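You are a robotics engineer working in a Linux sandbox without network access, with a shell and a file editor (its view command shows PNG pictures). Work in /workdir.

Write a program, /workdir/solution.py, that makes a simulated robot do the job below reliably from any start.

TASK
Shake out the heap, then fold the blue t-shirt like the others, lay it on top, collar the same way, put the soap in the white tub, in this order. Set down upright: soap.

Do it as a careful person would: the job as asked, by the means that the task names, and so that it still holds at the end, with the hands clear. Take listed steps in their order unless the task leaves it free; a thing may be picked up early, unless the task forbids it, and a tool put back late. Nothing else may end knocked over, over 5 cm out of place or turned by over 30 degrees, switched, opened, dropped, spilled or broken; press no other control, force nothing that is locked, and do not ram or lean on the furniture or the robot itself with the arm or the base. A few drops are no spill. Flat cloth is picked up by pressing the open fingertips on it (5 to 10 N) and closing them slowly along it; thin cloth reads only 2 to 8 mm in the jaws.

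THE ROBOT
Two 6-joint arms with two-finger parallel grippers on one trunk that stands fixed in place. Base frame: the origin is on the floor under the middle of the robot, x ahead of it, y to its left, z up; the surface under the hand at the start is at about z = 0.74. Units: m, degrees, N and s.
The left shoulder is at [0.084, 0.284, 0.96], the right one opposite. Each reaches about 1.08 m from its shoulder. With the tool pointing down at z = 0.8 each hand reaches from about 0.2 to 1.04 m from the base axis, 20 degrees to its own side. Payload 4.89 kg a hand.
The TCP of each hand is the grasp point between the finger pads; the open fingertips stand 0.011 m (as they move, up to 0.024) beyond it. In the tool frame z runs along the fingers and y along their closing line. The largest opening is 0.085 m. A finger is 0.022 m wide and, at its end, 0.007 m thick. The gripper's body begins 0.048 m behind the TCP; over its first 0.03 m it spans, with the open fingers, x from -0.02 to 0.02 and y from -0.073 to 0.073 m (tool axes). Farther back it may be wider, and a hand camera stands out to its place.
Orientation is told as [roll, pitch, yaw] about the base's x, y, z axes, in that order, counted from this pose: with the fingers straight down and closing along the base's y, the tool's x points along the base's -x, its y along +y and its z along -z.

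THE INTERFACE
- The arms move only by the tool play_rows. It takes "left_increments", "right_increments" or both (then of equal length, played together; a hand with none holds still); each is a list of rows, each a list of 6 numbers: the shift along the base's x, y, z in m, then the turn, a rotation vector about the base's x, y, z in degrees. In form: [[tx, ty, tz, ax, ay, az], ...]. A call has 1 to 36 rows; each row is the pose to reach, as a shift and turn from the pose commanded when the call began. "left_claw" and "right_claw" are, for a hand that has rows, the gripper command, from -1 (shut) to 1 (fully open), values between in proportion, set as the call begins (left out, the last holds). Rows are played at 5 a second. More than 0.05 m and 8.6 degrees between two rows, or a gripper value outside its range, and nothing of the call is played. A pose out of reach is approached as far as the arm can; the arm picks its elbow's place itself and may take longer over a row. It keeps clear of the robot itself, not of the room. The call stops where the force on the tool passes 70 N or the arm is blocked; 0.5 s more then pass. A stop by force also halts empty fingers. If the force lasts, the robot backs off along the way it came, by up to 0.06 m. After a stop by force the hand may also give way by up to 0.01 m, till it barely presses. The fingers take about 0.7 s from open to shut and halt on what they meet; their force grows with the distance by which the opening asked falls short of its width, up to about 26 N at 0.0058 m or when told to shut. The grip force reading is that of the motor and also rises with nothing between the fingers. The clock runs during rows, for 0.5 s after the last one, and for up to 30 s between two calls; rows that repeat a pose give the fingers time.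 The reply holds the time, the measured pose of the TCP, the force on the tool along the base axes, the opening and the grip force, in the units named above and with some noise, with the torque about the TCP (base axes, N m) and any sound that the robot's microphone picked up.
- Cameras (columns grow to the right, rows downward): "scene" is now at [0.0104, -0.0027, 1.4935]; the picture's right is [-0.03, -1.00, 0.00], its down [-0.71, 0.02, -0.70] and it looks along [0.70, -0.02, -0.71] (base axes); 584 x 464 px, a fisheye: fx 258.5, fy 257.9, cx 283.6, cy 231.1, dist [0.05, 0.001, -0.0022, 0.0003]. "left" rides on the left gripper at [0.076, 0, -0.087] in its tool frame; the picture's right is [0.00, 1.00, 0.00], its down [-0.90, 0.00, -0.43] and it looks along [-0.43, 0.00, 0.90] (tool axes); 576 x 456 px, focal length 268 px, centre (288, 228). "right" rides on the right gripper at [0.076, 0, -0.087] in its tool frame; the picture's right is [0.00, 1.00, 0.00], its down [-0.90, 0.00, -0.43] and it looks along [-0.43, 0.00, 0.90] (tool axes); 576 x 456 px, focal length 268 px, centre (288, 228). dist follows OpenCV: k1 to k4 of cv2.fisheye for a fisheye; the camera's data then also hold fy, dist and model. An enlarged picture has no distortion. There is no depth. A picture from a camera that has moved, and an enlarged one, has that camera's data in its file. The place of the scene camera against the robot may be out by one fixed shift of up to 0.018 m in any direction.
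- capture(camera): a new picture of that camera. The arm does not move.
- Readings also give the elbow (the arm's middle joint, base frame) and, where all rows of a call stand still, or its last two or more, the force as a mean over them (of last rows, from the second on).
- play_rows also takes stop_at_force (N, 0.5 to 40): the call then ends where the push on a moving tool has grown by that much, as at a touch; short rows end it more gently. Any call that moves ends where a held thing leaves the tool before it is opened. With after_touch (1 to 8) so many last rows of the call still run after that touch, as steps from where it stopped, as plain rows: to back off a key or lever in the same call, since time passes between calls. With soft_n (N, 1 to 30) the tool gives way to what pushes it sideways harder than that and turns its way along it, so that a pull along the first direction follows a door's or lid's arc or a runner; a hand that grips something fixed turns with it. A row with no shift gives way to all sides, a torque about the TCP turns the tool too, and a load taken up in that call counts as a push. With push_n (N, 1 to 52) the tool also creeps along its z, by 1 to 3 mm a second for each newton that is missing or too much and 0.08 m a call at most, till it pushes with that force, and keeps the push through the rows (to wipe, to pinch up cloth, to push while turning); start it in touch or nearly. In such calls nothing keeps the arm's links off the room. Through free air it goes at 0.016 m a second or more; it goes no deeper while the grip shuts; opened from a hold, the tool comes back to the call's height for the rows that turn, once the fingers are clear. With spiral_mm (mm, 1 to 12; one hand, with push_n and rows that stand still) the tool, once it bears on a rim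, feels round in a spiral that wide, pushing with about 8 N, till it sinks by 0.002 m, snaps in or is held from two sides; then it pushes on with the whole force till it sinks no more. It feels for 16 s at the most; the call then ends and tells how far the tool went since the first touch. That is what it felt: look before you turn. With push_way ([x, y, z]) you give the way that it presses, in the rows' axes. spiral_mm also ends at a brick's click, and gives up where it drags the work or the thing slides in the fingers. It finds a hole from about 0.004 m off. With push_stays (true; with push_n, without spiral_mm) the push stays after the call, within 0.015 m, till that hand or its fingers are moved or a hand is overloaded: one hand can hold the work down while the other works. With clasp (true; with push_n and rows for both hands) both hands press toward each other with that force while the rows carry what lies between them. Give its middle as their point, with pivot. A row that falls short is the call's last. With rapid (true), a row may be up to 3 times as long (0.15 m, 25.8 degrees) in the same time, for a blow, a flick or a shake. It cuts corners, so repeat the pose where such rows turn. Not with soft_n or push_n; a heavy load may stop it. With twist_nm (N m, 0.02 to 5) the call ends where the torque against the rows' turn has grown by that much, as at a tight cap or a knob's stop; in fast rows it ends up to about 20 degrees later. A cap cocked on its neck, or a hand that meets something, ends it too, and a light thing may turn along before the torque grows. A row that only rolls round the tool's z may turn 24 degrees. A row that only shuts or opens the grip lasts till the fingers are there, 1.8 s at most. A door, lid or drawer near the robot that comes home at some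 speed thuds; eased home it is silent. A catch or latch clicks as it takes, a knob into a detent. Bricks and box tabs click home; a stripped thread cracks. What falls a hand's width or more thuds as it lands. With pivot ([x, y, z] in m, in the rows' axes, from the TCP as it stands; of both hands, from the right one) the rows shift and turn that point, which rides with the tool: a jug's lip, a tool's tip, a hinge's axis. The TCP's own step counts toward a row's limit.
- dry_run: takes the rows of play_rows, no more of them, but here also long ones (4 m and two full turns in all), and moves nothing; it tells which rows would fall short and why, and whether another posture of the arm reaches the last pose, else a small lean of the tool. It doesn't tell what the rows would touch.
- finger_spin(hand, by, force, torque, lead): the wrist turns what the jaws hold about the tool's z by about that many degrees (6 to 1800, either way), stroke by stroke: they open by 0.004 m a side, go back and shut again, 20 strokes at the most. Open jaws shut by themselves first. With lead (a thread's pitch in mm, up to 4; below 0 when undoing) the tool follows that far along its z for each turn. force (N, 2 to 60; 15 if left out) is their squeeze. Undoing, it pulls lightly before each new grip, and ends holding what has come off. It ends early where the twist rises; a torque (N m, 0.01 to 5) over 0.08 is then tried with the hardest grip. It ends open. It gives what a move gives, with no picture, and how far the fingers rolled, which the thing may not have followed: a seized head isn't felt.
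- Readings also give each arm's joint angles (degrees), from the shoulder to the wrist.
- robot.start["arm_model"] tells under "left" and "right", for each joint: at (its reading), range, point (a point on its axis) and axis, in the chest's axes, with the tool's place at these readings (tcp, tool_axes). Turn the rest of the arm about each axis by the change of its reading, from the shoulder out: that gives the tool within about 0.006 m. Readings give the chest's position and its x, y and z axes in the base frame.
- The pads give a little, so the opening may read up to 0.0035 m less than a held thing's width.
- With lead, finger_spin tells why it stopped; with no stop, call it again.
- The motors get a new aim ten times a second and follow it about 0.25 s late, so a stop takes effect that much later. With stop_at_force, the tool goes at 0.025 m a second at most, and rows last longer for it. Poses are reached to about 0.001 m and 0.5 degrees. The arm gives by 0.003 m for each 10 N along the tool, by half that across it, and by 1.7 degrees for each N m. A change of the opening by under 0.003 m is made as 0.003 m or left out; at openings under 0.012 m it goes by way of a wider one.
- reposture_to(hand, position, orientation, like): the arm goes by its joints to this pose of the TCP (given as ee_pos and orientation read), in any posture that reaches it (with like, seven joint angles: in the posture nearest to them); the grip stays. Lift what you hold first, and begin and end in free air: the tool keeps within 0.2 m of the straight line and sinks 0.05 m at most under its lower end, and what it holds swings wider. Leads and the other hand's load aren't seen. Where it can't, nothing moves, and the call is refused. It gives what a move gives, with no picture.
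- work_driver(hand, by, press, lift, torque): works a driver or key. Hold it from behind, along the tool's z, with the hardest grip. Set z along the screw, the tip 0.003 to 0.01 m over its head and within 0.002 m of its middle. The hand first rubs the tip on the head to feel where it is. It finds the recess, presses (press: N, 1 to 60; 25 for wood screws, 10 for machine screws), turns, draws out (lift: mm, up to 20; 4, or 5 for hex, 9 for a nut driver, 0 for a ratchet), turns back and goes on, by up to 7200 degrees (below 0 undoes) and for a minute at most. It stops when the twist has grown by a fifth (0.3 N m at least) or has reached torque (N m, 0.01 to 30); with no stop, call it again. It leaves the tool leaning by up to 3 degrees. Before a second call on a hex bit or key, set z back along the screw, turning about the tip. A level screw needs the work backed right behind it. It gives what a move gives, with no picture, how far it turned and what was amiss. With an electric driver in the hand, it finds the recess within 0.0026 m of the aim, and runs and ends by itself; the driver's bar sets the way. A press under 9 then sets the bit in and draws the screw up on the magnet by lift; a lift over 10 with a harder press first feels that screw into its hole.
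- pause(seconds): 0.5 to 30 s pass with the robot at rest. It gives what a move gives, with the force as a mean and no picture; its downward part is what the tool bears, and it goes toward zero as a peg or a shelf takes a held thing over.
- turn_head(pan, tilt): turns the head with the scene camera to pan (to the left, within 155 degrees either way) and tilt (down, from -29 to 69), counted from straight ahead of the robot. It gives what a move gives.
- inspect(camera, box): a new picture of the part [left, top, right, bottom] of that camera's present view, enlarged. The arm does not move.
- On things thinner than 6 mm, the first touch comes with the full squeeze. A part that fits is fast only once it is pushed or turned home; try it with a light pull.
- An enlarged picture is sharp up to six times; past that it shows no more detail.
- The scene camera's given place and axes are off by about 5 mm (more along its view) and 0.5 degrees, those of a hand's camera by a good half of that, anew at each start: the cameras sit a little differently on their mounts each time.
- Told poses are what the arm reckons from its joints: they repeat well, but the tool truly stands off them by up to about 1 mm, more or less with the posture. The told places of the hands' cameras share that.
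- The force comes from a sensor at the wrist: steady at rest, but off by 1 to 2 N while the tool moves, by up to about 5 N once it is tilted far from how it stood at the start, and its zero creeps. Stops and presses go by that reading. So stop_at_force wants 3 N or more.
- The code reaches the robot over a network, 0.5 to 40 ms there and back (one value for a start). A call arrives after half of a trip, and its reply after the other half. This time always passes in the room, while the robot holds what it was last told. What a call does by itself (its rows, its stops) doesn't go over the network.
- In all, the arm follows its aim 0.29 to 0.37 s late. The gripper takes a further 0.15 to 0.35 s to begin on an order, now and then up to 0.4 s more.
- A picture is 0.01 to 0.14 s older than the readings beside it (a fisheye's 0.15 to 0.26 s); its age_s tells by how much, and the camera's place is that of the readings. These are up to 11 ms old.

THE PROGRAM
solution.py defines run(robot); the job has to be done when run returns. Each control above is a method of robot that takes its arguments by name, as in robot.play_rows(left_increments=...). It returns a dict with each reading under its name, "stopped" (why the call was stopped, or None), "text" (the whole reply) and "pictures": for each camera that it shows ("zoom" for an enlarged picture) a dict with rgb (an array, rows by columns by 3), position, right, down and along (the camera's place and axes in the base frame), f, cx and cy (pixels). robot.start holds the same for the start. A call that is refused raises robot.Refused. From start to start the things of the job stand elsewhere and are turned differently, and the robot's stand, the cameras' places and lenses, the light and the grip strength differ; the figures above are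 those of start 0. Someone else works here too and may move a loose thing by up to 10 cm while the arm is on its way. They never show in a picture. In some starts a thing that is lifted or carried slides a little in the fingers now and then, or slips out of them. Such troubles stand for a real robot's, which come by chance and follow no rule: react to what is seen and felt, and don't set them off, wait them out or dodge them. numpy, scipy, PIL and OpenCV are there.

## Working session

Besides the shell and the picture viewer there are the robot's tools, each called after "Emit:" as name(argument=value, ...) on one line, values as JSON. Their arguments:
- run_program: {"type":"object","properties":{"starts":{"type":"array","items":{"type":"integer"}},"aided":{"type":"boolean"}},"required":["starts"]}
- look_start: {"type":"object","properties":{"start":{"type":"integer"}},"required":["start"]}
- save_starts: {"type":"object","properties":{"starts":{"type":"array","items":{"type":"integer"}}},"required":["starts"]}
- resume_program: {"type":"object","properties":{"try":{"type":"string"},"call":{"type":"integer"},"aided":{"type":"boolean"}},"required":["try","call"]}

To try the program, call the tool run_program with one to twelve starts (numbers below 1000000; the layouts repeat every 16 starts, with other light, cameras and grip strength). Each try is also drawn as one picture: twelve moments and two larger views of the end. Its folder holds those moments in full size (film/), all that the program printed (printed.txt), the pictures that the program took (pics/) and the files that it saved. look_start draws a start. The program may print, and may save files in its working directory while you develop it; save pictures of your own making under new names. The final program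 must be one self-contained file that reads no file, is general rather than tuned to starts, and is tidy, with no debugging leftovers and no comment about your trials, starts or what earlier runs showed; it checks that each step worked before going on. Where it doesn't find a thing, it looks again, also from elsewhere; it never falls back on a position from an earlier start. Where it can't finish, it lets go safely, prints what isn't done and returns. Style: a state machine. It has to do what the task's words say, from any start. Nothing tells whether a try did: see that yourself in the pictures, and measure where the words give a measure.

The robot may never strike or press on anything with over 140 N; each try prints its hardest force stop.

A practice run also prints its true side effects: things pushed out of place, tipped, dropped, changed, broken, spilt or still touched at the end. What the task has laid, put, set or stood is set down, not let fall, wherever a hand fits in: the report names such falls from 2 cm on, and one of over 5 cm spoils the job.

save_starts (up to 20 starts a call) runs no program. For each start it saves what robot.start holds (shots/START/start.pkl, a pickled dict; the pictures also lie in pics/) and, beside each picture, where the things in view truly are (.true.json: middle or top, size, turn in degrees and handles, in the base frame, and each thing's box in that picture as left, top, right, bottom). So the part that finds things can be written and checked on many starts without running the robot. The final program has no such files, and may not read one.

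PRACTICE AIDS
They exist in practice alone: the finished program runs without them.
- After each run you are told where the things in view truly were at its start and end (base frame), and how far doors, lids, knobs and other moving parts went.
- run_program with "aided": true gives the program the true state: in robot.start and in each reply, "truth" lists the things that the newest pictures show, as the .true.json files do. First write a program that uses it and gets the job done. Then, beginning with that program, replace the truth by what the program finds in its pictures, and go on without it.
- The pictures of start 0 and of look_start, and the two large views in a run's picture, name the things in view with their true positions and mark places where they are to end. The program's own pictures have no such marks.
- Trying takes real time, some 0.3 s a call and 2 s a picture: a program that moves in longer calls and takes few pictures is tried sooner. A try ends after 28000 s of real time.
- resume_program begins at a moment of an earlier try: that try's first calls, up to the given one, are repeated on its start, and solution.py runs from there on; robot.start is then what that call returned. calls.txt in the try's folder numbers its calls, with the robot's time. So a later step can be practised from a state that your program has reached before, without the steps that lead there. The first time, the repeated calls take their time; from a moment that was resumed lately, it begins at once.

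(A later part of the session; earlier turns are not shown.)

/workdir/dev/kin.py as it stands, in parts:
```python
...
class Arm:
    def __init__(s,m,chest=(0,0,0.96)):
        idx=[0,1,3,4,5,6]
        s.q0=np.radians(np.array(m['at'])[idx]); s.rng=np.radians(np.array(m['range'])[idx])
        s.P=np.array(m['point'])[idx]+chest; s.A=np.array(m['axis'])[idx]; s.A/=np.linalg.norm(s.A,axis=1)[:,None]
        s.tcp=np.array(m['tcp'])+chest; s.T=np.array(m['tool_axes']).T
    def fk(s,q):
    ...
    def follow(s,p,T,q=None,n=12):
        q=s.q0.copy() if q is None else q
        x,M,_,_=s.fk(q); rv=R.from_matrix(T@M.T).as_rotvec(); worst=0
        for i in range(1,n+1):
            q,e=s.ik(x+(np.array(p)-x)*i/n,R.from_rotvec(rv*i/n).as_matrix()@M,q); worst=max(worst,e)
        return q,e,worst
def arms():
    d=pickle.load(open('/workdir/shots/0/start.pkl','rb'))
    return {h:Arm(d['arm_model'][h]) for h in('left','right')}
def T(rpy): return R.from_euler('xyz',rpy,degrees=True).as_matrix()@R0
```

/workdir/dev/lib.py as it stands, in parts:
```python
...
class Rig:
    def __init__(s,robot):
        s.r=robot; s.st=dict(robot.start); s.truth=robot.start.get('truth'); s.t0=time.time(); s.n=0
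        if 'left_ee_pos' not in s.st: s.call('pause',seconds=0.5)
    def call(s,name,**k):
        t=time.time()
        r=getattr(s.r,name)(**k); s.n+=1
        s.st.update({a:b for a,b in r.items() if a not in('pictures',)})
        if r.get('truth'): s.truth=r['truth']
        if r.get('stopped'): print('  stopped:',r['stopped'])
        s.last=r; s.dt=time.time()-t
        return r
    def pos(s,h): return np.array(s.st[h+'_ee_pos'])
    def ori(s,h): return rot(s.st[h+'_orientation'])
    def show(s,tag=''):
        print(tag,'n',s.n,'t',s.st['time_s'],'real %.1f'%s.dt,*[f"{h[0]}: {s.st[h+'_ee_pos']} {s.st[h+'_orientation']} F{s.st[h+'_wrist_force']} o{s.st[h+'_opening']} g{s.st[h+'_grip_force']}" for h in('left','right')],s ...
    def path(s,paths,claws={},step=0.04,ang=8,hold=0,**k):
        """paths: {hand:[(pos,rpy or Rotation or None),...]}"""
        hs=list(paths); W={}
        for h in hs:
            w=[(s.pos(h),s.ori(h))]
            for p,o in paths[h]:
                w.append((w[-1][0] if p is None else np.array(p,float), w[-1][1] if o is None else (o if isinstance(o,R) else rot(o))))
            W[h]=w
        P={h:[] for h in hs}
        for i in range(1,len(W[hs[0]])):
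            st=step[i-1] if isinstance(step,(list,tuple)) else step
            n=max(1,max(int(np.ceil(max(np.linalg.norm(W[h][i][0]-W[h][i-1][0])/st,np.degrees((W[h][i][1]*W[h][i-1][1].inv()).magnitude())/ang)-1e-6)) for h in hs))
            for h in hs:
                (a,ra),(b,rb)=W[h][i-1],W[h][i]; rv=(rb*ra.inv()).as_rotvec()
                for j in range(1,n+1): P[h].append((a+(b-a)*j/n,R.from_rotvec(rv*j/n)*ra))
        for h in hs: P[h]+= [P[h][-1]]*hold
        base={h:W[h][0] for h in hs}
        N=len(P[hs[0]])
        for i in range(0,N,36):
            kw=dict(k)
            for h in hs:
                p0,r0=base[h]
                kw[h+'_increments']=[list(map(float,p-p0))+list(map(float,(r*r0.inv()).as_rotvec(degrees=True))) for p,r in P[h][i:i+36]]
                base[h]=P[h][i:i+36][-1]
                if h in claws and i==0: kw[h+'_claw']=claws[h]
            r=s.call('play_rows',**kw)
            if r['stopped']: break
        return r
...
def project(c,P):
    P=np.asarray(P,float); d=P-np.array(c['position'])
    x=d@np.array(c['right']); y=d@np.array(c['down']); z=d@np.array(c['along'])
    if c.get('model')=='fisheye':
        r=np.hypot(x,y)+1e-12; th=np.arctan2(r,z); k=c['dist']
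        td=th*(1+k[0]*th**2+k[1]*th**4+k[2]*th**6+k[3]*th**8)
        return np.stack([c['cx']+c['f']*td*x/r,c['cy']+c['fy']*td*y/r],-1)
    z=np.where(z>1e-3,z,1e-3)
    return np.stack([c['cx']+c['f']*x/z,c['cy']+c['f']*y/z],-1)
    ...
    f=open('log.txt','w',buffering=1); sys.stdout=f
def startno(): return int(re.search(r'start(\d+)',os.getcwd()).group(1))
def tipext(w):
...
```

```bash
cd /workdir; cat > dev/core.py <<'EOF'
import numpy as np, cv2, time, os, re, sys, json, pickle
from scipy.spatial.transform import Rotation
from PIL import Image
HANDS=('left','right'); SIDE={'left':1,'right':-1}; OTHER={'left':'right','right':'left'}
TABLE_Z=0.74; UP=np.array([0,0,1.0]); MAX_OPEN=0.085
def unit(v):
    v=np.asarray(v,float); return v/(np.linalg.norm(v)+1e-12)
def turn(axis,deg): return Rotation.from_rotvec(np.radians(deg)*unit(axis))
def heading(deg): return np.array([np.cos(np.radians(deg)),np.sin(np.radians(deg))])
def angle_of(v): return np.degrees(np.arctan2(v[1],v[0]))
def wrap(a,period=360): return (a+period/2)%period-period/2
def at(xy,height): return np.array([xy[0],xy[1],TABLE_Z+height])
def tip_length(w): return 0.024-0.013*(w/MAX_OPEN)**2.3
def claw(w): return float(np.clip(2*w/MAX_OPEN-1,-1,1))
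def project(cam,pts):
    d=np.asarray(pts,float)-np.array(cam['position'])
    x,y,z=(d@np.array(cam[k]) for k in('right','down','along'))
    if cam.get('model')=='fisheye':
        r=np.hypot(x,y)+1e-12; t=np.arctan2(r,z); k=cam['dist']
        t=t*(1+k[0]*t**2+k[1]*t**4+k[2]*t**6+k[3]*t**8)
        return np.stack([cam['cx']+cam['f']*t*x/r,cam['cy']+cam['fy']*t*y/r],-1)
    z=np.maximum(z,1e-3)
    return np.stack([cam['cx']+cam['f']*x/z,cam['cy']+cam['f']*y/z],-1)
class Plan:
    """top view"""
    def __init__(s,cam,x0,x1,y0,y1,height=0.003,res=0.0015):
        s.x1,s.y1,s.res,s.cam,s.height=x1,y1,res,cam,height
        X,Y=np.meshgrid(np.arange(x1,x0,-res),np.arange(y1,y0,-res),indexing='ij')
        uv=project(cam,np.stack([X,Y,np.full_like(X,TABLE_Z+height)],-1)).astype(np.float32)
        s.rgb=cv2.remap(cam['rgb'],uv[...,0],uv[...,1],cv2.INTER_CUBIC); s.X,s.Y=X,Y
    def xy(s,cr):
        cr=np.asarray(cr,float); return np.stack([s.x1-cr[...,1]*s.res,s.y1-cr[...,0]*s.res],-1)
    def px(s,xy):
        xy=np.asarray(xy,float); return np.stack([(s.y1-xy[...,1])/s.res,(s.x1-xy[...,0])/s.res],-1)
def blue(rgb):
    a=cv2.GaussianBlur(rgb,(0,0),0.8).astype(np.float32)+4; r,g,b=a[...,0],a[...,1],a[...,2]
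    return (b>1.45*r)&(b>1.22*g)&(b>22)
def largest(m):
    n,l,st,_=cv2.connectedComponentsWithStats(m.astype(np.uint8))
    if n<2: return np.zeros(m.shape,bool)
    return l==1+st[1:,4].argmax()
def filled(m):
    cs,_=cv2.findContours(m.astype(np.uint8),cv2.RETR_EXTERNAL,cv2.CHAIN_APPROX_NONE)
    o=np.zeros(m.shape,np.uint8); cv2.drawContours(o,cs,-1,1,-1); return o>0
class Reach:
    def __init__(s,m,chest):
        p=np.array(m['point'])+chest; n=unit(m['axis'][1]); flat=lambda v:np.linalg.norm(v-(v@n)*n)
        s.base=p[0]; s.length=flat(p[3]-p[1])+flat(p[4]-p[3]); s.offset=(p[5]-p[0])@n
        z=np.array(m['tool_axes'][2]); d=np.array(m['tcp'])+chest-p[5]; s.tool=d@z; s.link=np.linalg.norm(d-s.tool*z)
    def slack(s,tcp,rot):
        z=rot.apply(-UP); w=tcp-s.tool*z-s.base
        pan=np.arctan2(w[1],w[0])-np.arcsin(np.clip(s.offset/np.hypot(*w[:2]),-1,1))
        n=np.array([-np.sin(pan),np.cos(pan),0]); c=w+s.link*unit(np.cross(n,z))
        return s.length-np.linalg.norm(c-(c@n)*n)
class Body:
    def __init__(s,robot):
        s.robot=robot; s.now=dict(robot.start); s.truth=robot.start.get('truth'); s.n=0; s.verbose=True
        model=robot.start['arm_model']; s.reach={h:Reach(model[h],np.array([0,0,0.96])) for h in HANDS}
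        s.cams={}
        if 'left_ee_pos' not in s.now: s.call('pause',seconds=0.5)
    def call(s,name,**k):
        t=time.time(); r=getattr(s.robot,name)(**k); s.n+=1
        s.now.update(r); s.truth=r.get('truth') or s.truth
        s.short=any('out of reach' in k or 'short' in k for k in r)
        extra=[l for l in r['text'].split('\n') if not l.startswith(('left_','right_','chest','head','time_s','left joints','right joints'))]
        if name in('play_rows','pause'):
            print('#%d t%.1f r%.0f'%(s.n,s.now['time_s'],time.time()-t),*[f"{h[0]}{s.now[h+'_ee_pos']}{s.now[h+'_orientation']} F{s.now[h+'_wrist_force']} o{s.now[h+'_opening']} g{s.now[h+'_grip_force']}".replace(', ',',') for h in HANDS if h+'_increments' in k],*extra)
        return r
    def tcp(s,h): return np.array(s.now[h+'_ee_pos'])
    def rot(s,h): return Rotation.from_euler('xyz',s.now[h+'_orientation'],degrees=True)
    def opening(s,h): return s.now[h+'_opening']
    def tip(s,h): return s.tcp(h)+s.rot(h).apply(-UP)*tip_length(s.opening(h))
    def pose(s,h,tip,yaw,width=0.0,level=False,lean=None):
        """pose with fingertips at tip; leans as little as the reach asks"""
        tip=np.asarray(tip,float); base=turn(UP,yaw)
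        if lean is not None: base=lean*base
        out=unit(np.r_[(tip-s.reach[h].base)[:2],0]); axis=np.cross(out,UP)
        if level:
            c=base.apply([0,1,0]); axis=c*np.sign(c@axis)
        best=None
        for tilt in range(0,46 if level else 71,3):
            rot=turn(axis,tilt)*base; tcp=tip-rot.apply(-UP)*tip_length(width); sl=s.reach[h].slack(tcp,rot)
            if best is None or sl>best[0]: best=(sl,tcp,rot)
            if sl>0.012: break
        return best[1:]
    def move(s,paths,widths={},speed=0.25,hold=0,**opts):
        legs={h:[(s.tcp(h),s.rot(h))]+list(p) for h,p in paths.items()}
        count=max(len(l) for l in legs.values())
        for l in legs.values(): l+=[l[-1]]*(count-len(l))
        speeds=np.broadcast_to(speed,count-1); rows={h:[] for h in legs}
        for i,v in enumerate(speeds):
            step=v/5*0.999; ang=8.5*max(1,step/0.05)
            d={h:(l[i+1][0]-l[i][0],(l[i+1][1]*l[i][1].inv()).as_rotvec(degrees=True)) for h,l in legs.items()}
            n=max(1,max(int(np.ceil(max(np.linalg.norm(a)/step,np.linalg.norm(b)/ang))) for a,b in d.values()))
            for h,(a,b) in d.items():
                rows[h]+=[(legs[h][i][0]+a*k/n,Rotation.from_rotvec(b*k/n,degrees=True)*legs[h][i][1]) for k in range(1,n+1)]
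        for h in rows: rows[h]+=[rows[h][-1]]*hold
        if max(speeds)>0.2501: opts['rapid']=True
        origin={h:l[0] for h,l in legs.items()}; total=len(next(iter(rows.values())))
        for i in range(0,total,36):
            a=dict(opts)
            for h in rows:
                p0,r0=origin[h]; part=rows[h][i:i+36]; origin[h]=part[-1]
                a[h+'_increments']=[[*map(float,p-p0),*map(float,(r*r0.inv()).as_rotvec(degrees=True))] for p,r in part]
                if i==0 and h in widths: a[h+'_claw']=claw(widths[h])
            r=s.call('play_rows',**a)
            if r['stopped'] or s.short: return False
        return True
    def still(s,hands,rows,width=None,**opts):
        a={h+'_increments':[[0.0]*6]*rows for h in hands}
        if width is not None: a.update({h+'_claw':claw(width) for h in hands})
        return s.call('play_rows',**a,**opts)
    def capture(s,c):
        s.cams[c]=s.call('capture',camera=c)['pictures'][c]; return s.cams[c]
    def enlarge(s,c,pts):
        cam=s.capture(c); H,W=cam['rgb'].shape[:2]; uv=project(cam,pts)
        lo=np.clip(uv.min(0),0,[W-20,H-20]); hi=np.clip(uv.max(0),lo+20,[W,H])
        return s.call('inspect',camera=c,box=[int(v) for v in(*lo,*hi)])['pictures']['zoom']
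    def thing(s,name):
        for t in s.truth or []:
            if t['name']==name: return t
def quiet(): sys.stdout=open('log.txt','w',buffering=1)
def startno(): return int(re.search(r'start(\d+)',os.getcwd()).group(1))
def load(path):
    c=json.load(open(path[:-4]+'.json')); c['rgb']=np.array(Image.open(path).convert('RGB')); return c
EOF
cat > dev/exp1.py <<'EOF'
from core import *
YAW={'left':-90,'right':90}
class X:
    def __init__(s,robot):
        s.b=Body(robot); s.k=0
    def layout(s):
        b=s.b; b.capture('scene')
        p=b.thing('folded red t-shirt') or b.thing('folded white t-shirt'); tub=b.thing('white tub')
        a=np.radians(tub['yaw']); ty=tub['centre'][1]+0.15*abs(np.sin(a))+0.115*abs(np.cos(a))-0.01
        s.yc=((p['centre'][1]-0.12 if p else ty+0.5)+ty)/2; print('E',s.E,'yc',s.yc)
    def park(s,h,z=0.35): return s.b.pose(h,at([s.E+0.2,s.yc+SIDE[h]*0.36],z),YAW[h],MAX_OPEN)
    def look(s,h='left',tag='',other=True):
        b=s.b; o=OTHER[h]
        rise=lambda h:(b.tcp(h)+UP*max(0,0.9-b.tcp(h)[2]),b.rot(h))
        P={h:[rise(h),b.pose(h,at([s.E+0.18,s.yc+SIDE[h]*0.07],0.47),YAW[h],MAX_OPEN)]}
        if other: P[o]=[rise(o),s.park(o)]
        b.move(P,{k:MAX_OPEN for k in P},speed=0.5,hold=1)
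        return s.snap(h,tag)
    def snap(s,h,tag):
        b=s.b
        cam=b.enlarge(h,[at([s.E+dx,s.yc+dy],0) for dx in(-0.03,0.6) for dy in(-0.28,0.28)])
        pl=Plan(cam,s.E-0.06,s.E+0.66,s.yc-0.33,s.yc+0.33); s.k+=1
        t=b.thing('blue t-shirt'); print('look',s.k,tag,t and (t['own_corners'],t['neck'],t['lies_open']))
        Image.fromarray(pl.rgb).save('v%02d_%s.png'%(s.k,tag))
        pickle.dump(dict(cam=cam,E=s.E,yc=s.yc,truth=t,hand=h),open('v%02d_%s.pkl'%(s.k,tag),'wb'))
        pl.mask=filled(largest(blue(pl.rgb))); s.t=t
        return pl
    def pinch(s,spec,w=0.045,force=7,above=0.009):
        b=s.b
        P={h:[b.pose(h,at(xy,z),yaw,w,level=True) for z in(0.07,0.07,above)] for h,(xy,yaw) in spec.items()}
        b.move(P,{h:w for h in spec},speed=[0.5,0.5,0.15])
        b.still(spec,3,push_n=force); b.still(spec,1,0.0,push_n=force)
    def near_yaw(s,h,close_dir,pref=None):
        pref=YAW[h]/2 if pref is None else pref
        return pref+wrap(close_dir-90-pref,180)
    def hang(s,h,shake=False):
        b=s.b; x=s.E+0.16; y=s.yc-SIDE[h]*0.08; yaw=YAW[h]/2
        top=b.pose(h,at([x,y],0.6),yaw)
        b.move({h:[(b.tcp(h)+UP*0.12,b.rot(h)),top],OTHER[h]:[(b.tcp(OTHER[h])+UP*0.05,b.rot(OTHER[h])),s.park(OTHER[h])]},speed=0.35)
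        if shake:
            low=(top[0]-UP*0.1,top[1]); b.move({h:[low,low,top,top]*2},speed=0.6,hold=2)
        else: b.still([h],2)
        cam=b.enlarge('scene',[at([x,y+dy],z) for dy in(-0.15,0.15) for z in(-0.03,0.6)])
        m=largest(cv2.morphologyEx(blue(cam['rgb']).astype(np.uint8),cv2.MORPH_OPEN,np.ones((3,3))))
        zs=np.arange(-0.05,0.6,0.005); ys=np.arange(-0.12,0.12,0.003); Z,Y=np.meshgrid(zs,ys,indexing='ij')
        uv=project(cam,np.stack([np.full_like(Z,x),y+Y,TABLE_Z+Z],-1)).astype(np.float32)
        hit=cv2.remap(m.astype(np.uint8),uv[...,0],uv[...,1],cv2.INTER_NEAREST).sum(1)>1
        L=0.6-zs[hit].min() if hit.any() else 0
        t=b.thing('blue t-shirt'); print('hang length',L,t and (t['own_corners'],t['neck']))
        return min(L,0.57)
    def trail(s,h,L):
        b=s.b; x=s.E+0.16; o=OTHER[h]; sd=SIDE[h]; yaw=YAW[h]/2
        eye=b.pose(o,at([x,s.yc-sd*0.2],0.3),YAW[o],MAX_OPEN)
        b.move({h:[b.pose(h,at([x,s.yc-sd*0.08],L+0.01),yaw),b.pose(h,at([x,s.yc+sd*0.08],max(L-0.17,0.08)),yaw),b.pose(h,at([x,s.yc+sd*0.2],max(L-0.25,0.08)),yaw)],o:[s.park(o),s.park(o),eye]},{o:MAX_OPEN},speed=0.25,hold=1)
        pl=s.snap(o,'trail'); pts=np.stack([pl.X[pl.mask],pl.Y[pl.mask]],-1)
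        d=np.linalg.norm(pts-b.tip(h)[:2],axis=1); d[(pts[:,1]-s.yc)*sd>0.12]=0; tip=pts[d.argmax()]
        near=pts[np.linalg.norm(pts-tip,axis=1)<0.04]; inward=unit(near.mean(0)-tip)
        print('tip',tip,inward)
        return tip+0.02*inward,angle_of(inward)+90
    def both(s,x,w,z): return {h:s.b.pose(h,at([x,s.yc+SIDE[h]*w/2],z),s.yaw[h]) for h in HANDS}
    def path2(s,pts,**k):
        ps=[s.both(*p) for p in pts]; return s.b.move({h:[p[h] for p in ps] for h in HANDS},**k)
    def shake2(s,x,w,z):
        s.path2([(x,w,z+dz) for dz in(0.1,0.1,0,0)*2],speed=0.6,hold=2)
    def release(s,hands,w=0.05):
        s.b.still(hands,1,w)
def run(robot):
    quiet(); s=X(robot); b=s.b; n=startno(); t0=time.time(); E=None
    t=b.thing('blue t-shirt'); s.E=E=round((t['centre'][0]-0.255)/0.05)*0.05
    b.call('turn_head',pan=5,tilt=40); s.yc=t['centre'][1]; pl=s.look(tag='heap'); s.layout()
    pts=np.stack([pl.X[pl.mask],pl.Y[pl.mask]],-1); c=pts.mean(0)
    a=heading(n*67); d=pts[np.argmax((pts-c)@a)]; u=unit(c-d)
    s.pinch({'left':(d+0.022*u,s.near_yaw('left',angle_of(u)+90))},above=0.02)
    h='left'
    for it in range(4):
        L=s.hang(h,shake=it==0); o=OTHER[h]
        if L<0.1: return
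        p,cd=s.trail(h,L); s.pinch({o:(p,s.near_yaw(o,cd))})
        if L>0.48: break
        s.release([h]); h=o
    s.yaw={k:YAW[k]/2 for k in HANDS}
    w=L-0.11
    b.move({o:[(b.tcp(o)+UP*0.1,b.rot(o))]})
    s.path2([(E+0.1,w,0.42)],speed=0.3); s.shake2(E+0.1,w,0.42); b.capture('scene')
    s.path2([(E+0.06,w,0.36),(E+0.3,w,0.1),(E+0.38,min(w,0.4),0.05)]); s.release(HANDS)
    pl=s.look(tag='diag')
    f=(0.42,0.55,0.7)[n%3]
    for k in range(2):
        c=np.array(s.t['own_corners'])[:,:2]; nk=np.array(s.t['neck'][:2])
        cs,_=cv2.findContours(pl.mask.astype(np.uint8),cv2.RETR_EXTERNAL,cv2.CHAIN_APPROX_NONE); edge=pl.xy(max(cs,key=len)[:,0])
        pts=np.stack([pl.X[pl.mask],pl.Y[pl.mask]],-1); sh=[]
        for i in(2,3):
            g=nk+f*(c[i]-nk); e=edge[np.linalg.norm(edge-g,axis=1).argmin()]
            sh.append(e+0.012*unit(pts[np.linalg.norm(pts-e,axis=1)<0.03].mean(0)-e))
        sh.sort(key=lambda p:-p[1]); v=sh[0]-sh[1]; w=np.linalg.norm(v); print('shoulders',sh,w)
        if w<0.16: break
        a=angle_of(v)-90
        s.pinch({h:(p,YAW[h]+a) for h,p in zip(HANDS,sh)},w=0.04); b.capture('left'); b.capture('right')
        s.yaw=dict(YAW)
        b.move({h:[(b.tcp(h)+UP*0.1,b.rot(h))] for h in HANDS})
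        s.path2([(E+0.1,w-0.01,0.48)],speed=0.3); s.shake2(E+0.1,w-0.01,0.48)
        s.path2([(E+0.1,w+0.06,0.48)],stop_at_force=4); w=b.tip('left')[1]-b.tip('right')[1]-0.004; print('width',w)
        b.enlarge('scene',[at([E+0.1,s.yc+dy],z) for dy in(-0.25,0.25) for z in(0,0.55)])
        if (n//3+k)%2: s.path2([(E-0.04,w,0.47),(E-0.04,w,0.3),(E+0.15,w,0.12),(E+0.44,w,0.05),(E+0.44,w,0.012)]); tag='edge'
        else: s.path2([(E+0.03,w,0.46),(E+0.12,w,0.37),(E+0.42,w,0.09),(E+0.47,w,0.012)]); tag='touch'
        s.release(HANDS); pl=s.look(tag=tag)
    print('end',time.time()-t0)
EOF
cat > solution.py <<'EOF'
import sys; sys.path.insert(0,'/workdir/dev')
from exp1 import run
EOF
cd dev; python3 - <<'EOF'
from core import *
import kin
d=pickle.load(open('/workdir/shots/0/start.pkl','rb'))
class Rb: start=d
b=Body(Rb); print(vars(b.reach['left']),vars(b.reach['right']))
A=kin.arms()
for h,tip,yaw in [('right',[0.66,0.22,1.34],45),('left',[0.66,-0.04,1.34],-45),('left',[0.68,0.11,1.21],-90),('right',[0.97,0,0.76],90),('right',[0.6,0.0,1.32],90),('left',[0.31,0.3,1.04],-90)]:
    p,r=b.pose(h,tip,yaw); q,e,w=A[h].follow(p,r.as_matrix()@kin.R0)
    print(h,tip,np.round(r.as_euler('xyz',degrees=True)),round(b.reach[h].slack(p,r),3),np.round(np.degrees(q)),round(w,3))
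EOF
```

```text
{'base': array([0.06, 0.42, 0.96]), 'length': np.float64(0.8170914923108572), 'offset': np.float64(-0.13398132067552487), 'tool': np.float64(0.24208841999999997), 'link': np.float64(0.09995463007804915)} {'base': array([ 0.06, -0.42,  0.96]), 'length': np.float64(0.8170366576929363), 'offset': np.float64(0.1340105244460135), 'tool': np.float64(0.24201602000000003), 'link': np.float64(0.10001910629074691)}
right [0.66, 0.22, 1.34] [  2. -42.  44.] 0.02 [ 36.  38.  25. 105.  83.  -6.] 0.0
left [0.66, -0.04, 1.34] [  3. -24. -46.] 0.021 [ 26.  30.  26.  80.  85. -18.] 0.0
left [0.68, 0.11, 1.21] [  0.   0. -90.] 0.041 [ 15.  31.  36.  67.  90. -75.] 0.0
right [0.97, 0, 0.76] [-19.  -9.  91.] 0.013 [ 16.  79.  21. 121.  87. -73.] 0.0
right [0.6, 0.0, 1.32] [-10.  -7.  91.] 0.026 [ 26.  27.  29.  67.  87. -64.] 0.0
left [0.31, 0.3, 1.04] [  0.   0. -90.] 0.443 [ -3. -36. 126.  90.  90. -93.] 0.0
```

Emit:
run_program(starts=[0,1,2,3,4,5,8,9,11,12], aided=true)

```text
start 0: the program ran to its end; ended at 56 s after 38 calls; force stops 0; side effects: none; picture: runs/009_start0/film.png
truly, at the start (base frame, m): blue t-shirt middle [0.615, 0.13, 0.775], its own corners (two of the hem, then the upper outer ends) [[0.534, 0.135, 0.742], [0.61, 0.153, 0.741], [0.632, 0.032, 0.741], [0.554, 0.203, 0.743]], the middle of its top edge [0.706, 0.077, 0.741], 17% lying open; soap middle [0.763, 0.48, 0.772], turned 121.0 degrees; wash tub top [0.56, -0.245, 0.744], turned -102.0 degrees; folded red t-shirt middle [0.514, 0.503, 0.775], turned -87.0 degrees; white tub middle [0.56, -0.245, 0.777], turned -102.0 degrees; small dish middle [0.763, 0.48, 0.745], turned 126.0 degrees; folded white t-shirt middle [0.524, 0.507, 0.754], turned -88.0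 degrees; t-shirt tray middle [0.518, 0.504, 0.746], turned -88.0 degrees
truly, at the end (base frame, m): blue t-shirt middle [0.688, 0.204, 0.756], its own corners (two of the hem, then the upper outer ends) [[0.702, -0.057, 0.742], [0.564, 0.097, 0.742], [0.681, 0.367, 0.755], [0.557, 0.256, 0.749]], the middle of its top edge [0.739, 0.378, 0.803], 38% lying open; soap middle [0.763, 0.48, 0.772], turned 121.0 degrees; wash tub top [0.56, -0.245, 0.744], turned -102.0 degrees; white tub middle [0.56, -0.245, 0.777], turned -102.0 degrees

start 1: the program ran to its end; ended at 40 s after 27 calls; force stops 0; side effects: none; picture: runs/009_start1/film.png
truly, at the start (base frame, m): blue t-shirt middle [0.597, 0.06, 0.775], its own corners (two of the hem, then the upper outer ends) [[0.678, 0.055, 0.742], [0.602, 0.037, 0.741], [0.58, 0.158, 0.741], [0.658, -0.013, 0.743]], the middle of its top edge [0.506, 0.113, 0.741], 17% lying open; soap middle [0.771, 0.432, 0.772], turned 93.0 degrees; wash tub top [0.531, -0.328, 0.744], turned -110.0 degrees; folded red t-shirt middle [0.542, 0.426, 0.775], turned -85.0 degrees; folded white t-shirt middle [0.552, 0.432, 0.754], turned -87.0 degrees; white tub middle [0.531, -0.328, 0.777], turned -110.0 degrees; t-shirt tray middle [0.546, 0.427, 0.746], turned -86.0 degrees; small dish middle [0.771, 0.432, 0.745], turned 98.0 degrees
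truly, at the end (base frame, m): blue t-shirt middle [0.653, 0.047, 0.756], its own corners (two of the hem, then the upper outer ends) [[0.604, 0.219, 0.743], [0.62, 0.235, 0.747], [0.553, -0.073, 0.741], [0.602, -0.072, 0.743]], the middle of its top edge [0.71, -0.111, 0.746], 41% lying open; soap middle [0.771, 0.432, 0.772], turned 93.0 degrees; wash tub top [0.531, -0.328, 0.744], turned -110.0 degrees; white tub middle [0.531, -0.328, 0.777], turned -110.0 degrees

start 2: the program ran to its end; ended at 97 s after 61 calls; force stops 0; side effects: none; picture: runs/009_start2/film.png
truly, at the start (base frame, m): blue t-shirt middle [0.697, 0.01, 0.775], its own corners (two of the hem, then the upper outer ends) [[0.778, 0.005, 0.742], [0.702, -0.013, 0.741], [0.68, 0.108, 0.741], [0.758, -0.063, 0.743]], the middle of its top edge [0.606, 0.063, 0.741], 17% lying open; soap middle [0.881, 0.311, 0.772], turned -59.0 degrees; wash tub top [0.641, -0.374, 0.744], turned -101.0 degrees; white tub middle [0.641, -0.374, 0.777], turned -101.0 degrees; folded red t-shirt middle [0.632, 0.371, 0.775], turned -84.0 degrees; green shorts middle [0.627, 0.867, 0.777], its own corners (two of the hem, then the upper outer ends) [[0.575, 0.876, 0.745], [0.58, 0.759, 0.745], [0.688, 0.744, 0.747], [0.715, 0.894, 0.747]], the middle of its top edge [0.643, 0.789, 0.745], 18% lying open; red tub middle [0.626, 0.858, 0.777], turned -90.0 degrees; folded white t-shirt middle [0.642, 0.378, 0.754], turned -86.0 degrees; t-shirt tray middle [0.636, 0.372, 0.746], turned -85.0 degrees
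truly, at the end (base frame, m): blue t-shirt middle [0.696, 0.16, 0.762], its own corners (two of the hem, then the upper outer ends) [[0.549, 0.119, 0.742], [0.541, 0.165, 0.742], [0.739, 0.248, 0.744], [0.665, 0.196, 0.754]], the middle of its top edge [0.907, 0.182, 0.768], 25% lying open; soap middle [0.881, 0.311, 0.772], turned -59.0 degrees; wash tub top [0.641, -0.374, 0.744], turned -101.0 degrees; white tub middle [0.641, -0.374, 0.777], turned -101.0 degrees

start 3: the program ran to its end; ended at 90 s after 61 calls; force stops 0; side effects: none; picture: runs/009_start3/film.png
truly, at the start (base frame, m): blue t-shirt middle [0.747, 0.11, 0.775], its own corners (two of the hem, then the upper outer ends) [[0.828, 0.105, 0.742], [0.752, 0.087, 0.741], [0.73, 0.208, 0.741], [0.808, 0.037, 0.743]], the middle of its top edge [0.656, 0.163, 0.741], 17% lying open; soap middle [0.932, 0.432, 0.772], turned 0.0 degrees; wash tub top [0.748, -0.309, 0.744], turned -84.0 degrees; folded red t-shirt middle [0.682, 0.527, 0.775], turned -91.0 degrees; folded white t-shirt middle [0.689, 0.528, 0.754], turned -93.0 degrees; t-shirt tray middle [0.686, 0.528, 0.746], turned -92.0 degrees; small dish middle [0.932, 0.432, 0.745], turned 5.0 degrees; white tub middle [0.748, -0.309, 0.777], turned -84.0 degrees
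truly, at the end (base frame, m): blue t-shirt middle [0.737, 0.203, 0.762], its own corners (two of the hem, then the upper outer ends) [[0.623, 0.205, 0.741], [0.704, 0.206, 0.741], [0.684, 0.244, 0.79], [0.715, 0.23, 0.8]], the middle of its top edge [0.905, 0.23, 0.757], 27% lying open; soap middle [0.932, 0.432, 0.772], turned 0.0 degrees; wash tub top [0.748, -0.309, 0.744], turned -84.0 degrees; white tub middle [0.748, -0.309, 0.777], turned -84.0 degrees

start 4: the program ran to its end; ended at 90 s after 59 calls; force stops 0; side effects: none; picture: runs/009_start4/film.png
truly, at the start (base frame, m): blue t-shirt middle [0.747, 0.01, 0.775], its own corners (two of the hem, then the upper outer ends) [[0.828, 0.005, 0.742], [0.752, -0.013, 0.741], [0.73, 0.108, 0.741], [0.808, -0.063, 0.743]], the middle of its top edge [0.656, 0.063, 0.741], 17% lying open; soap middle [0.943, 0.281, 0.772], turned 53.0 degrees; wash tub top [0.706, -0.36, 0.744], turned -68.0 degrees; white tub middle [0.706, -0.36, 0.777], turned -68.0 degrees
truly, at the end (base frame, m): blue t-shirt middle [0.767, 0.057, 0.746], its own corners (two of the hem, then the upper outer ends) [[0.501, 0.188, 0.755], [0.544, -0.109, 0.751], [0.888, -0.171, 0.754], [0.807, 0.282, 0.741]], the middle of its top edge [0.979, 0.076, 0.742], 85% lying open; soap middle [0.934, 0.285, 0.772], turned 41.0 degrees; wash tub top [0.706, -0.36, 0.744], turned -68.0 degrees; white tub middle [0.706, -0.36, 0.777], turned -68.0 degrees

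start 5: the program ran to its end; ended at 90 s after 59 calls; force stops 0; side effects: none; picture: runs/009_start5/film.png
truly, at the start (base frame, m): blue t-shirt middle [0.715, -0.02, 0.775], its own corners (two of the hem, then the upper outer ends) [[0.634, -0.015, 0.742], [0.71, 0.003, 0.741], [0.732, -0.118, 0.741], [0.654, 0.053, 0.743]], the middle of its top edge [0.806, -0.073, 0.741], 17% lying open; soap middle [0.887, 0.316, 0.772], turned 84.0 degrees; wash tub top [0.636, -0.45, 0.744], turned -80.0 degrees; folded red t-shirt middle [0.628, 0.388, 0.775], turned -80.0 degrees; folded white t-shirt middle [0.638, 0.398, 0.754], turned -82.0 degrees; t-shirt tray middle [0.632, 0.389, 0.746], turned -81.0 degrees; white tub middle [0.636, -0.45, 0.777], turned -80.0 degrees; small dish middle [0.887, 0.316, 0.745], turned 89.0 degrees
truly, at the end (base frame, m): blue t-shirt middle [0.812, -0.029, 0.75], its own corners (two of the hem, then the upper outer ends) [[0.545, -0.158, 0.742], [0.644, 0.02, 0.755], [0.948, 0.139, 0.745], [0.922, -0.227, 0.741]], the middle of its top edge [0.861, 0.007, 0.763], 56% lying open; soap middle [0.887, 0.316, 0.772], turned 84.0 degrees; wash tub top [0.636, -0.45, 0.744], turned -80.0 degrees; white tub middle [0.636, -0.45, 0.777], turned -80.0 degrees

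start 8: the program ran to its end; ended at 139 s after 93 calls; force stops 0; side effects: none; picture: runs/009_start8/film.png
truly, at the start (base frame, m): blue t-shirt middle [0.597, 0.01, 0.775], its own corners (two of the hem, then the upper outer ends) [[0.678, 0.005, 0.742], [0.602, -0.013, 0.741], [0.58, 0.108, 0.741], [0.658, -0.063, 0.743]], the middle of its top edge [0.506, 0.063, 0.741], 17% lying open; soap middle [0.788, 0.378, 0.772], turned 100.0 degrees; wash tub top [0.539, -0.346, 0.744], turned -88.0 degrees; white tub middle [0.539, -0.346, 0.777], turned -88.0 degrees; folded red t-shirt middle [0.528, 0.426, 0.775], turned -97.0 degrees; folded white t-shirt middle [0.534, 0.421, 0.754], turned -98.0 degrees; t-shirt tray middle [0.532, 0.426, 0.746], turned -98.0 degrees; small dish middle [0.788, 0.378, 0.745], turned 105.0 degrees
truly, at the end (base frame, m): blue t-shirt middle [0.729, 0.029, 0.75], its own corners (two of the hem, then the upper outer ends) [[0.527, 0.201, 0.754], [0.542, -0.141, 0.745], [0.753, -0.196, 0.743], [0.737, 0.259, 0.744]], the middle of its top edge [0.772, -0.008, 0.742], 61% lying open; soap middle [0.788, 0.378, 0.772], turned 100.0 degrees; wash tub top [0.539, -0.346, 0.744], turned -88.0 degrees; white tub middle [0.539, -0.346, 0.777], turned -88.0 degrees

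start 9: the program ran to its end; ended at 95 s after 60 calls; force stops 0; side effects: none; picture: runs/009_start9/film.png
truly, at the start (base frame, m): blue t-shirt middle [0.697, 0.06, 0.775], its own corners (two of the hem, then the upper outer ends) [[0.778, 0.055, 0.742], [0.702, 0.037, 0.741], [0.68, 0.158, 0.741], [0.758, -0.013, 0.743]], the middle of its top edge [0.606, 0.113, 0.741], 17% lying open; soap middle [0.881, 0.373, 0.772], turned -109.0 degrees; wash tub top [0.604, -0.302, 0.744], turned -81.0 degrees; folded red t-shirt middle [0.628, 0.426, 0.775], turned -93.0 degrees; folded white t-shirt middle [0.634, 0.425, 0.754], turned -94.0 degrees; t-shirt tray middle [0.632, 0.426, 0.746], turned -94.0 degrees; white tub middle [0.604, -0.302, 0.777], turned -81.0 degrees; small dish middle [0.881, 0.373, 0.745], turned -104.0 degrees
truly, at the end (base frame, m): blue t-shirt middle [0.784, 0.057, 0.755], its own corners (two of the hem, then the upper outer ends) [[0.853, 0.326, 0.755], [0.693, 0.142, 0.742], [0.829, -0.11, 0.755], [0.592, 0.072, 0.744]], the middle of its top edge [0.806, -0.093, 0.756], 40% lying open; soap middle [0.881, 0.373, 0.772], turned -109.0 degrees; wash tub top [0.604, -0.302, 0.744], turned -81.0 degrees; white tub middle [0.604, -0.302, 0.777], turned -81.0 degrees

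start 11: the program ran to its end; ended at 136 s after 92 calls; force stops 0; side effects: none; picture: runs/009_start11/film.png
truly, at the start (base frame, m): blue t-shirt middle [0.615, 0.18, 0.775], its own corners (two of the hem, then the upper outer ends) [[0.534, 0.185, 0.742], [0.61, 0.203, 0.741], [0.632, 0.082, 0.741], [0.554, 0.253, 0.743]], the middle of its top edge [0.706, 0.127, 0.741], 17% lying open; soap middle [0.781, 0.559, 0.772], turned 149.0 degrees; wash tub top [0.541, -0.208, 0.744], turned -74.0 degrees; white tub middle [0.541, -0.208, 0.777], turned -74.0 degrees; folded red t-shirt middle [0.535, 0.6, 0.775], turned -91.0 degrees; folded white t-shirt middle [0.542, 0.601, 0.754], turned -93.0 degrees; t-shirt tray middle [0.54, 0.601, 0.746], turned -92.0 degrees; small dish middle [0.781, 0.559, 0.745], turned 154.0 degrees
truly, at the end (base frame, m): blue t-shirt middle [0.694, 0.179, 0.746], its own corners (two of the hem, then the upper outer ends) [[0.46, 0.002, 0.742], [0.446, 0.339, 0.747], [0.787, 0.425, 0.749], [0.815, -0.073, 0.752]], the middle of its top edge [0.782, 0.178, 0.747], 82% lying open; soap middle [0.781, 0.559, 0.772], turned 149.0 degrees; wash tub top [0.541, -0.208, 0.744], turned -74.0 degrees; white tub middle [0.541, -0.208, 0.777], turned -74.0 degrees

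start 12: the program ran to its end; ended at 90 s after 61 calls; force stops 0; side effects: none; picture: runs/009_start12/film.png
truly, at the start (base frame, m): blue t-shirt middle [0.765, 0.13, 0.775], its own corners (two of the hem, then the upper outer ends) [[0.684, 0.135, 0.742], [0.76, 0.153, 0.741], [0.782, 0.032, 0.741], [0.704, 0.203, 0.743]], the middle of its top edge [0.856, 0.077, 0.741], 17% lying open; soap middle [0.901, 0.401, 0.772], turned 85.0 degrees; wash tub top [0.731, -0.302, 0.744], turned -83.0 degrees; white tub middle [0.731, -0.302, 0.777], turned -83.0 degrees; folded red t-shirt middle [0.672, 0.564, 0.775], turned -84.0 degrees; folded white t-shirt middle [0.682, 0.571, 0.754], turned -86.0 degrees; t-shirt tray middle [0.676, 0.565, 0.746], turned -85.0 degrees
truly, at the end (base frame, m): blue t-shirt middle [0.688, 0.237, 0.763], its own corners (two of the hem, then the upper outer ends) [[0.658, 0.254, 0.75], [0.565, 0.208, 0.741], [0.687, 0.265, 0.741], [0.904, 0.287, 0.761]], the middle of its top edge [0.683, 0.304, 0.774], 27% lying open; soap middle [0.901, 0.401, 0.772], turned 85.0 degrees; wash tub top [0.731, -0.302, 0.744], turned -83.0 degrees; white tub middle [0.731, -0.302, 0.777], turned -83.0 degrees
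```

```bash
cd /workdir; cat > dev/rows.py <<'EOF'
import sys,glob,os
from PIL import Image,ImageDraw
# rows.py run width pattern [starts...] : one row per start
run,w,pat=sys.argv[1],int(sys.argv[2]),sys.argv[3]
ds=[f'/workdir/runs/{run}_start{s}' for s in sys.argv[4:]] or sorted(glob.glob(f'/workdir/runs/{run}_*'),key=lambda d:int(d.split('start')[1]))
rows=[[f for f in sorted(glob.glob(d+'/'+pat)) if 'heap' not in f] for d in ds]
M=Image.new('RGB',(w*max(map(len,rows)),w*len(rows)))
for r,(d,fs) in enumerate(zip(ds,rows)):
    for c,f in enumerate(fs):
        i=Image.open(f).convert('RGB'); i.thumbnail((w,w),Image.LANCZOS); ImageDraw.Draw(i).text((2,2),d.split('start')[1]+' '+os.path.basename(f)[:-4],fill=(255,255,0)); M.paste(i,(c*w,r*w))
M.save('/workdir/dev/v/m.png')
EOF
tail -qn1 runs/009_*/log.txt | cut -c1-60| tr '\n' ';'; grep -h -E "stopped|short|left the|slid" runs/009_*/log.txt | sed -E 's/^.* g[0-9.]+ //' | cut -c1-140 | sort | uniq -c | sort -rn | head -20; python3 dev/rows.py 009 200 'v*.png'
```

```text
end 796.2706687450409;end 501.3981418609619;end 1433.4992876052856;end 1058.348713874817;end 1195.1458413600922;end 1138.7763369083405;end 879.9718492031097;end 1078.5788583755493;end 1597.9300892353058;end 1300.602310180664;      2 stopped in row 1 (left hand): the force on the tool changed by as much as was asked; the commanded pose now lies on the row's line, as far a
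      1 right hand out of reach, approached as far as the arm can: row 5 (row 5: joint 3 at its end (1 is at the shoulder); short by 0.033 m and 3.0
      1 right hand out of reach, approached as far as the arm can: row 2 (row 2: joint 3 at its end (1 is at the shoulder); short by 0.034 m and 0.0
```

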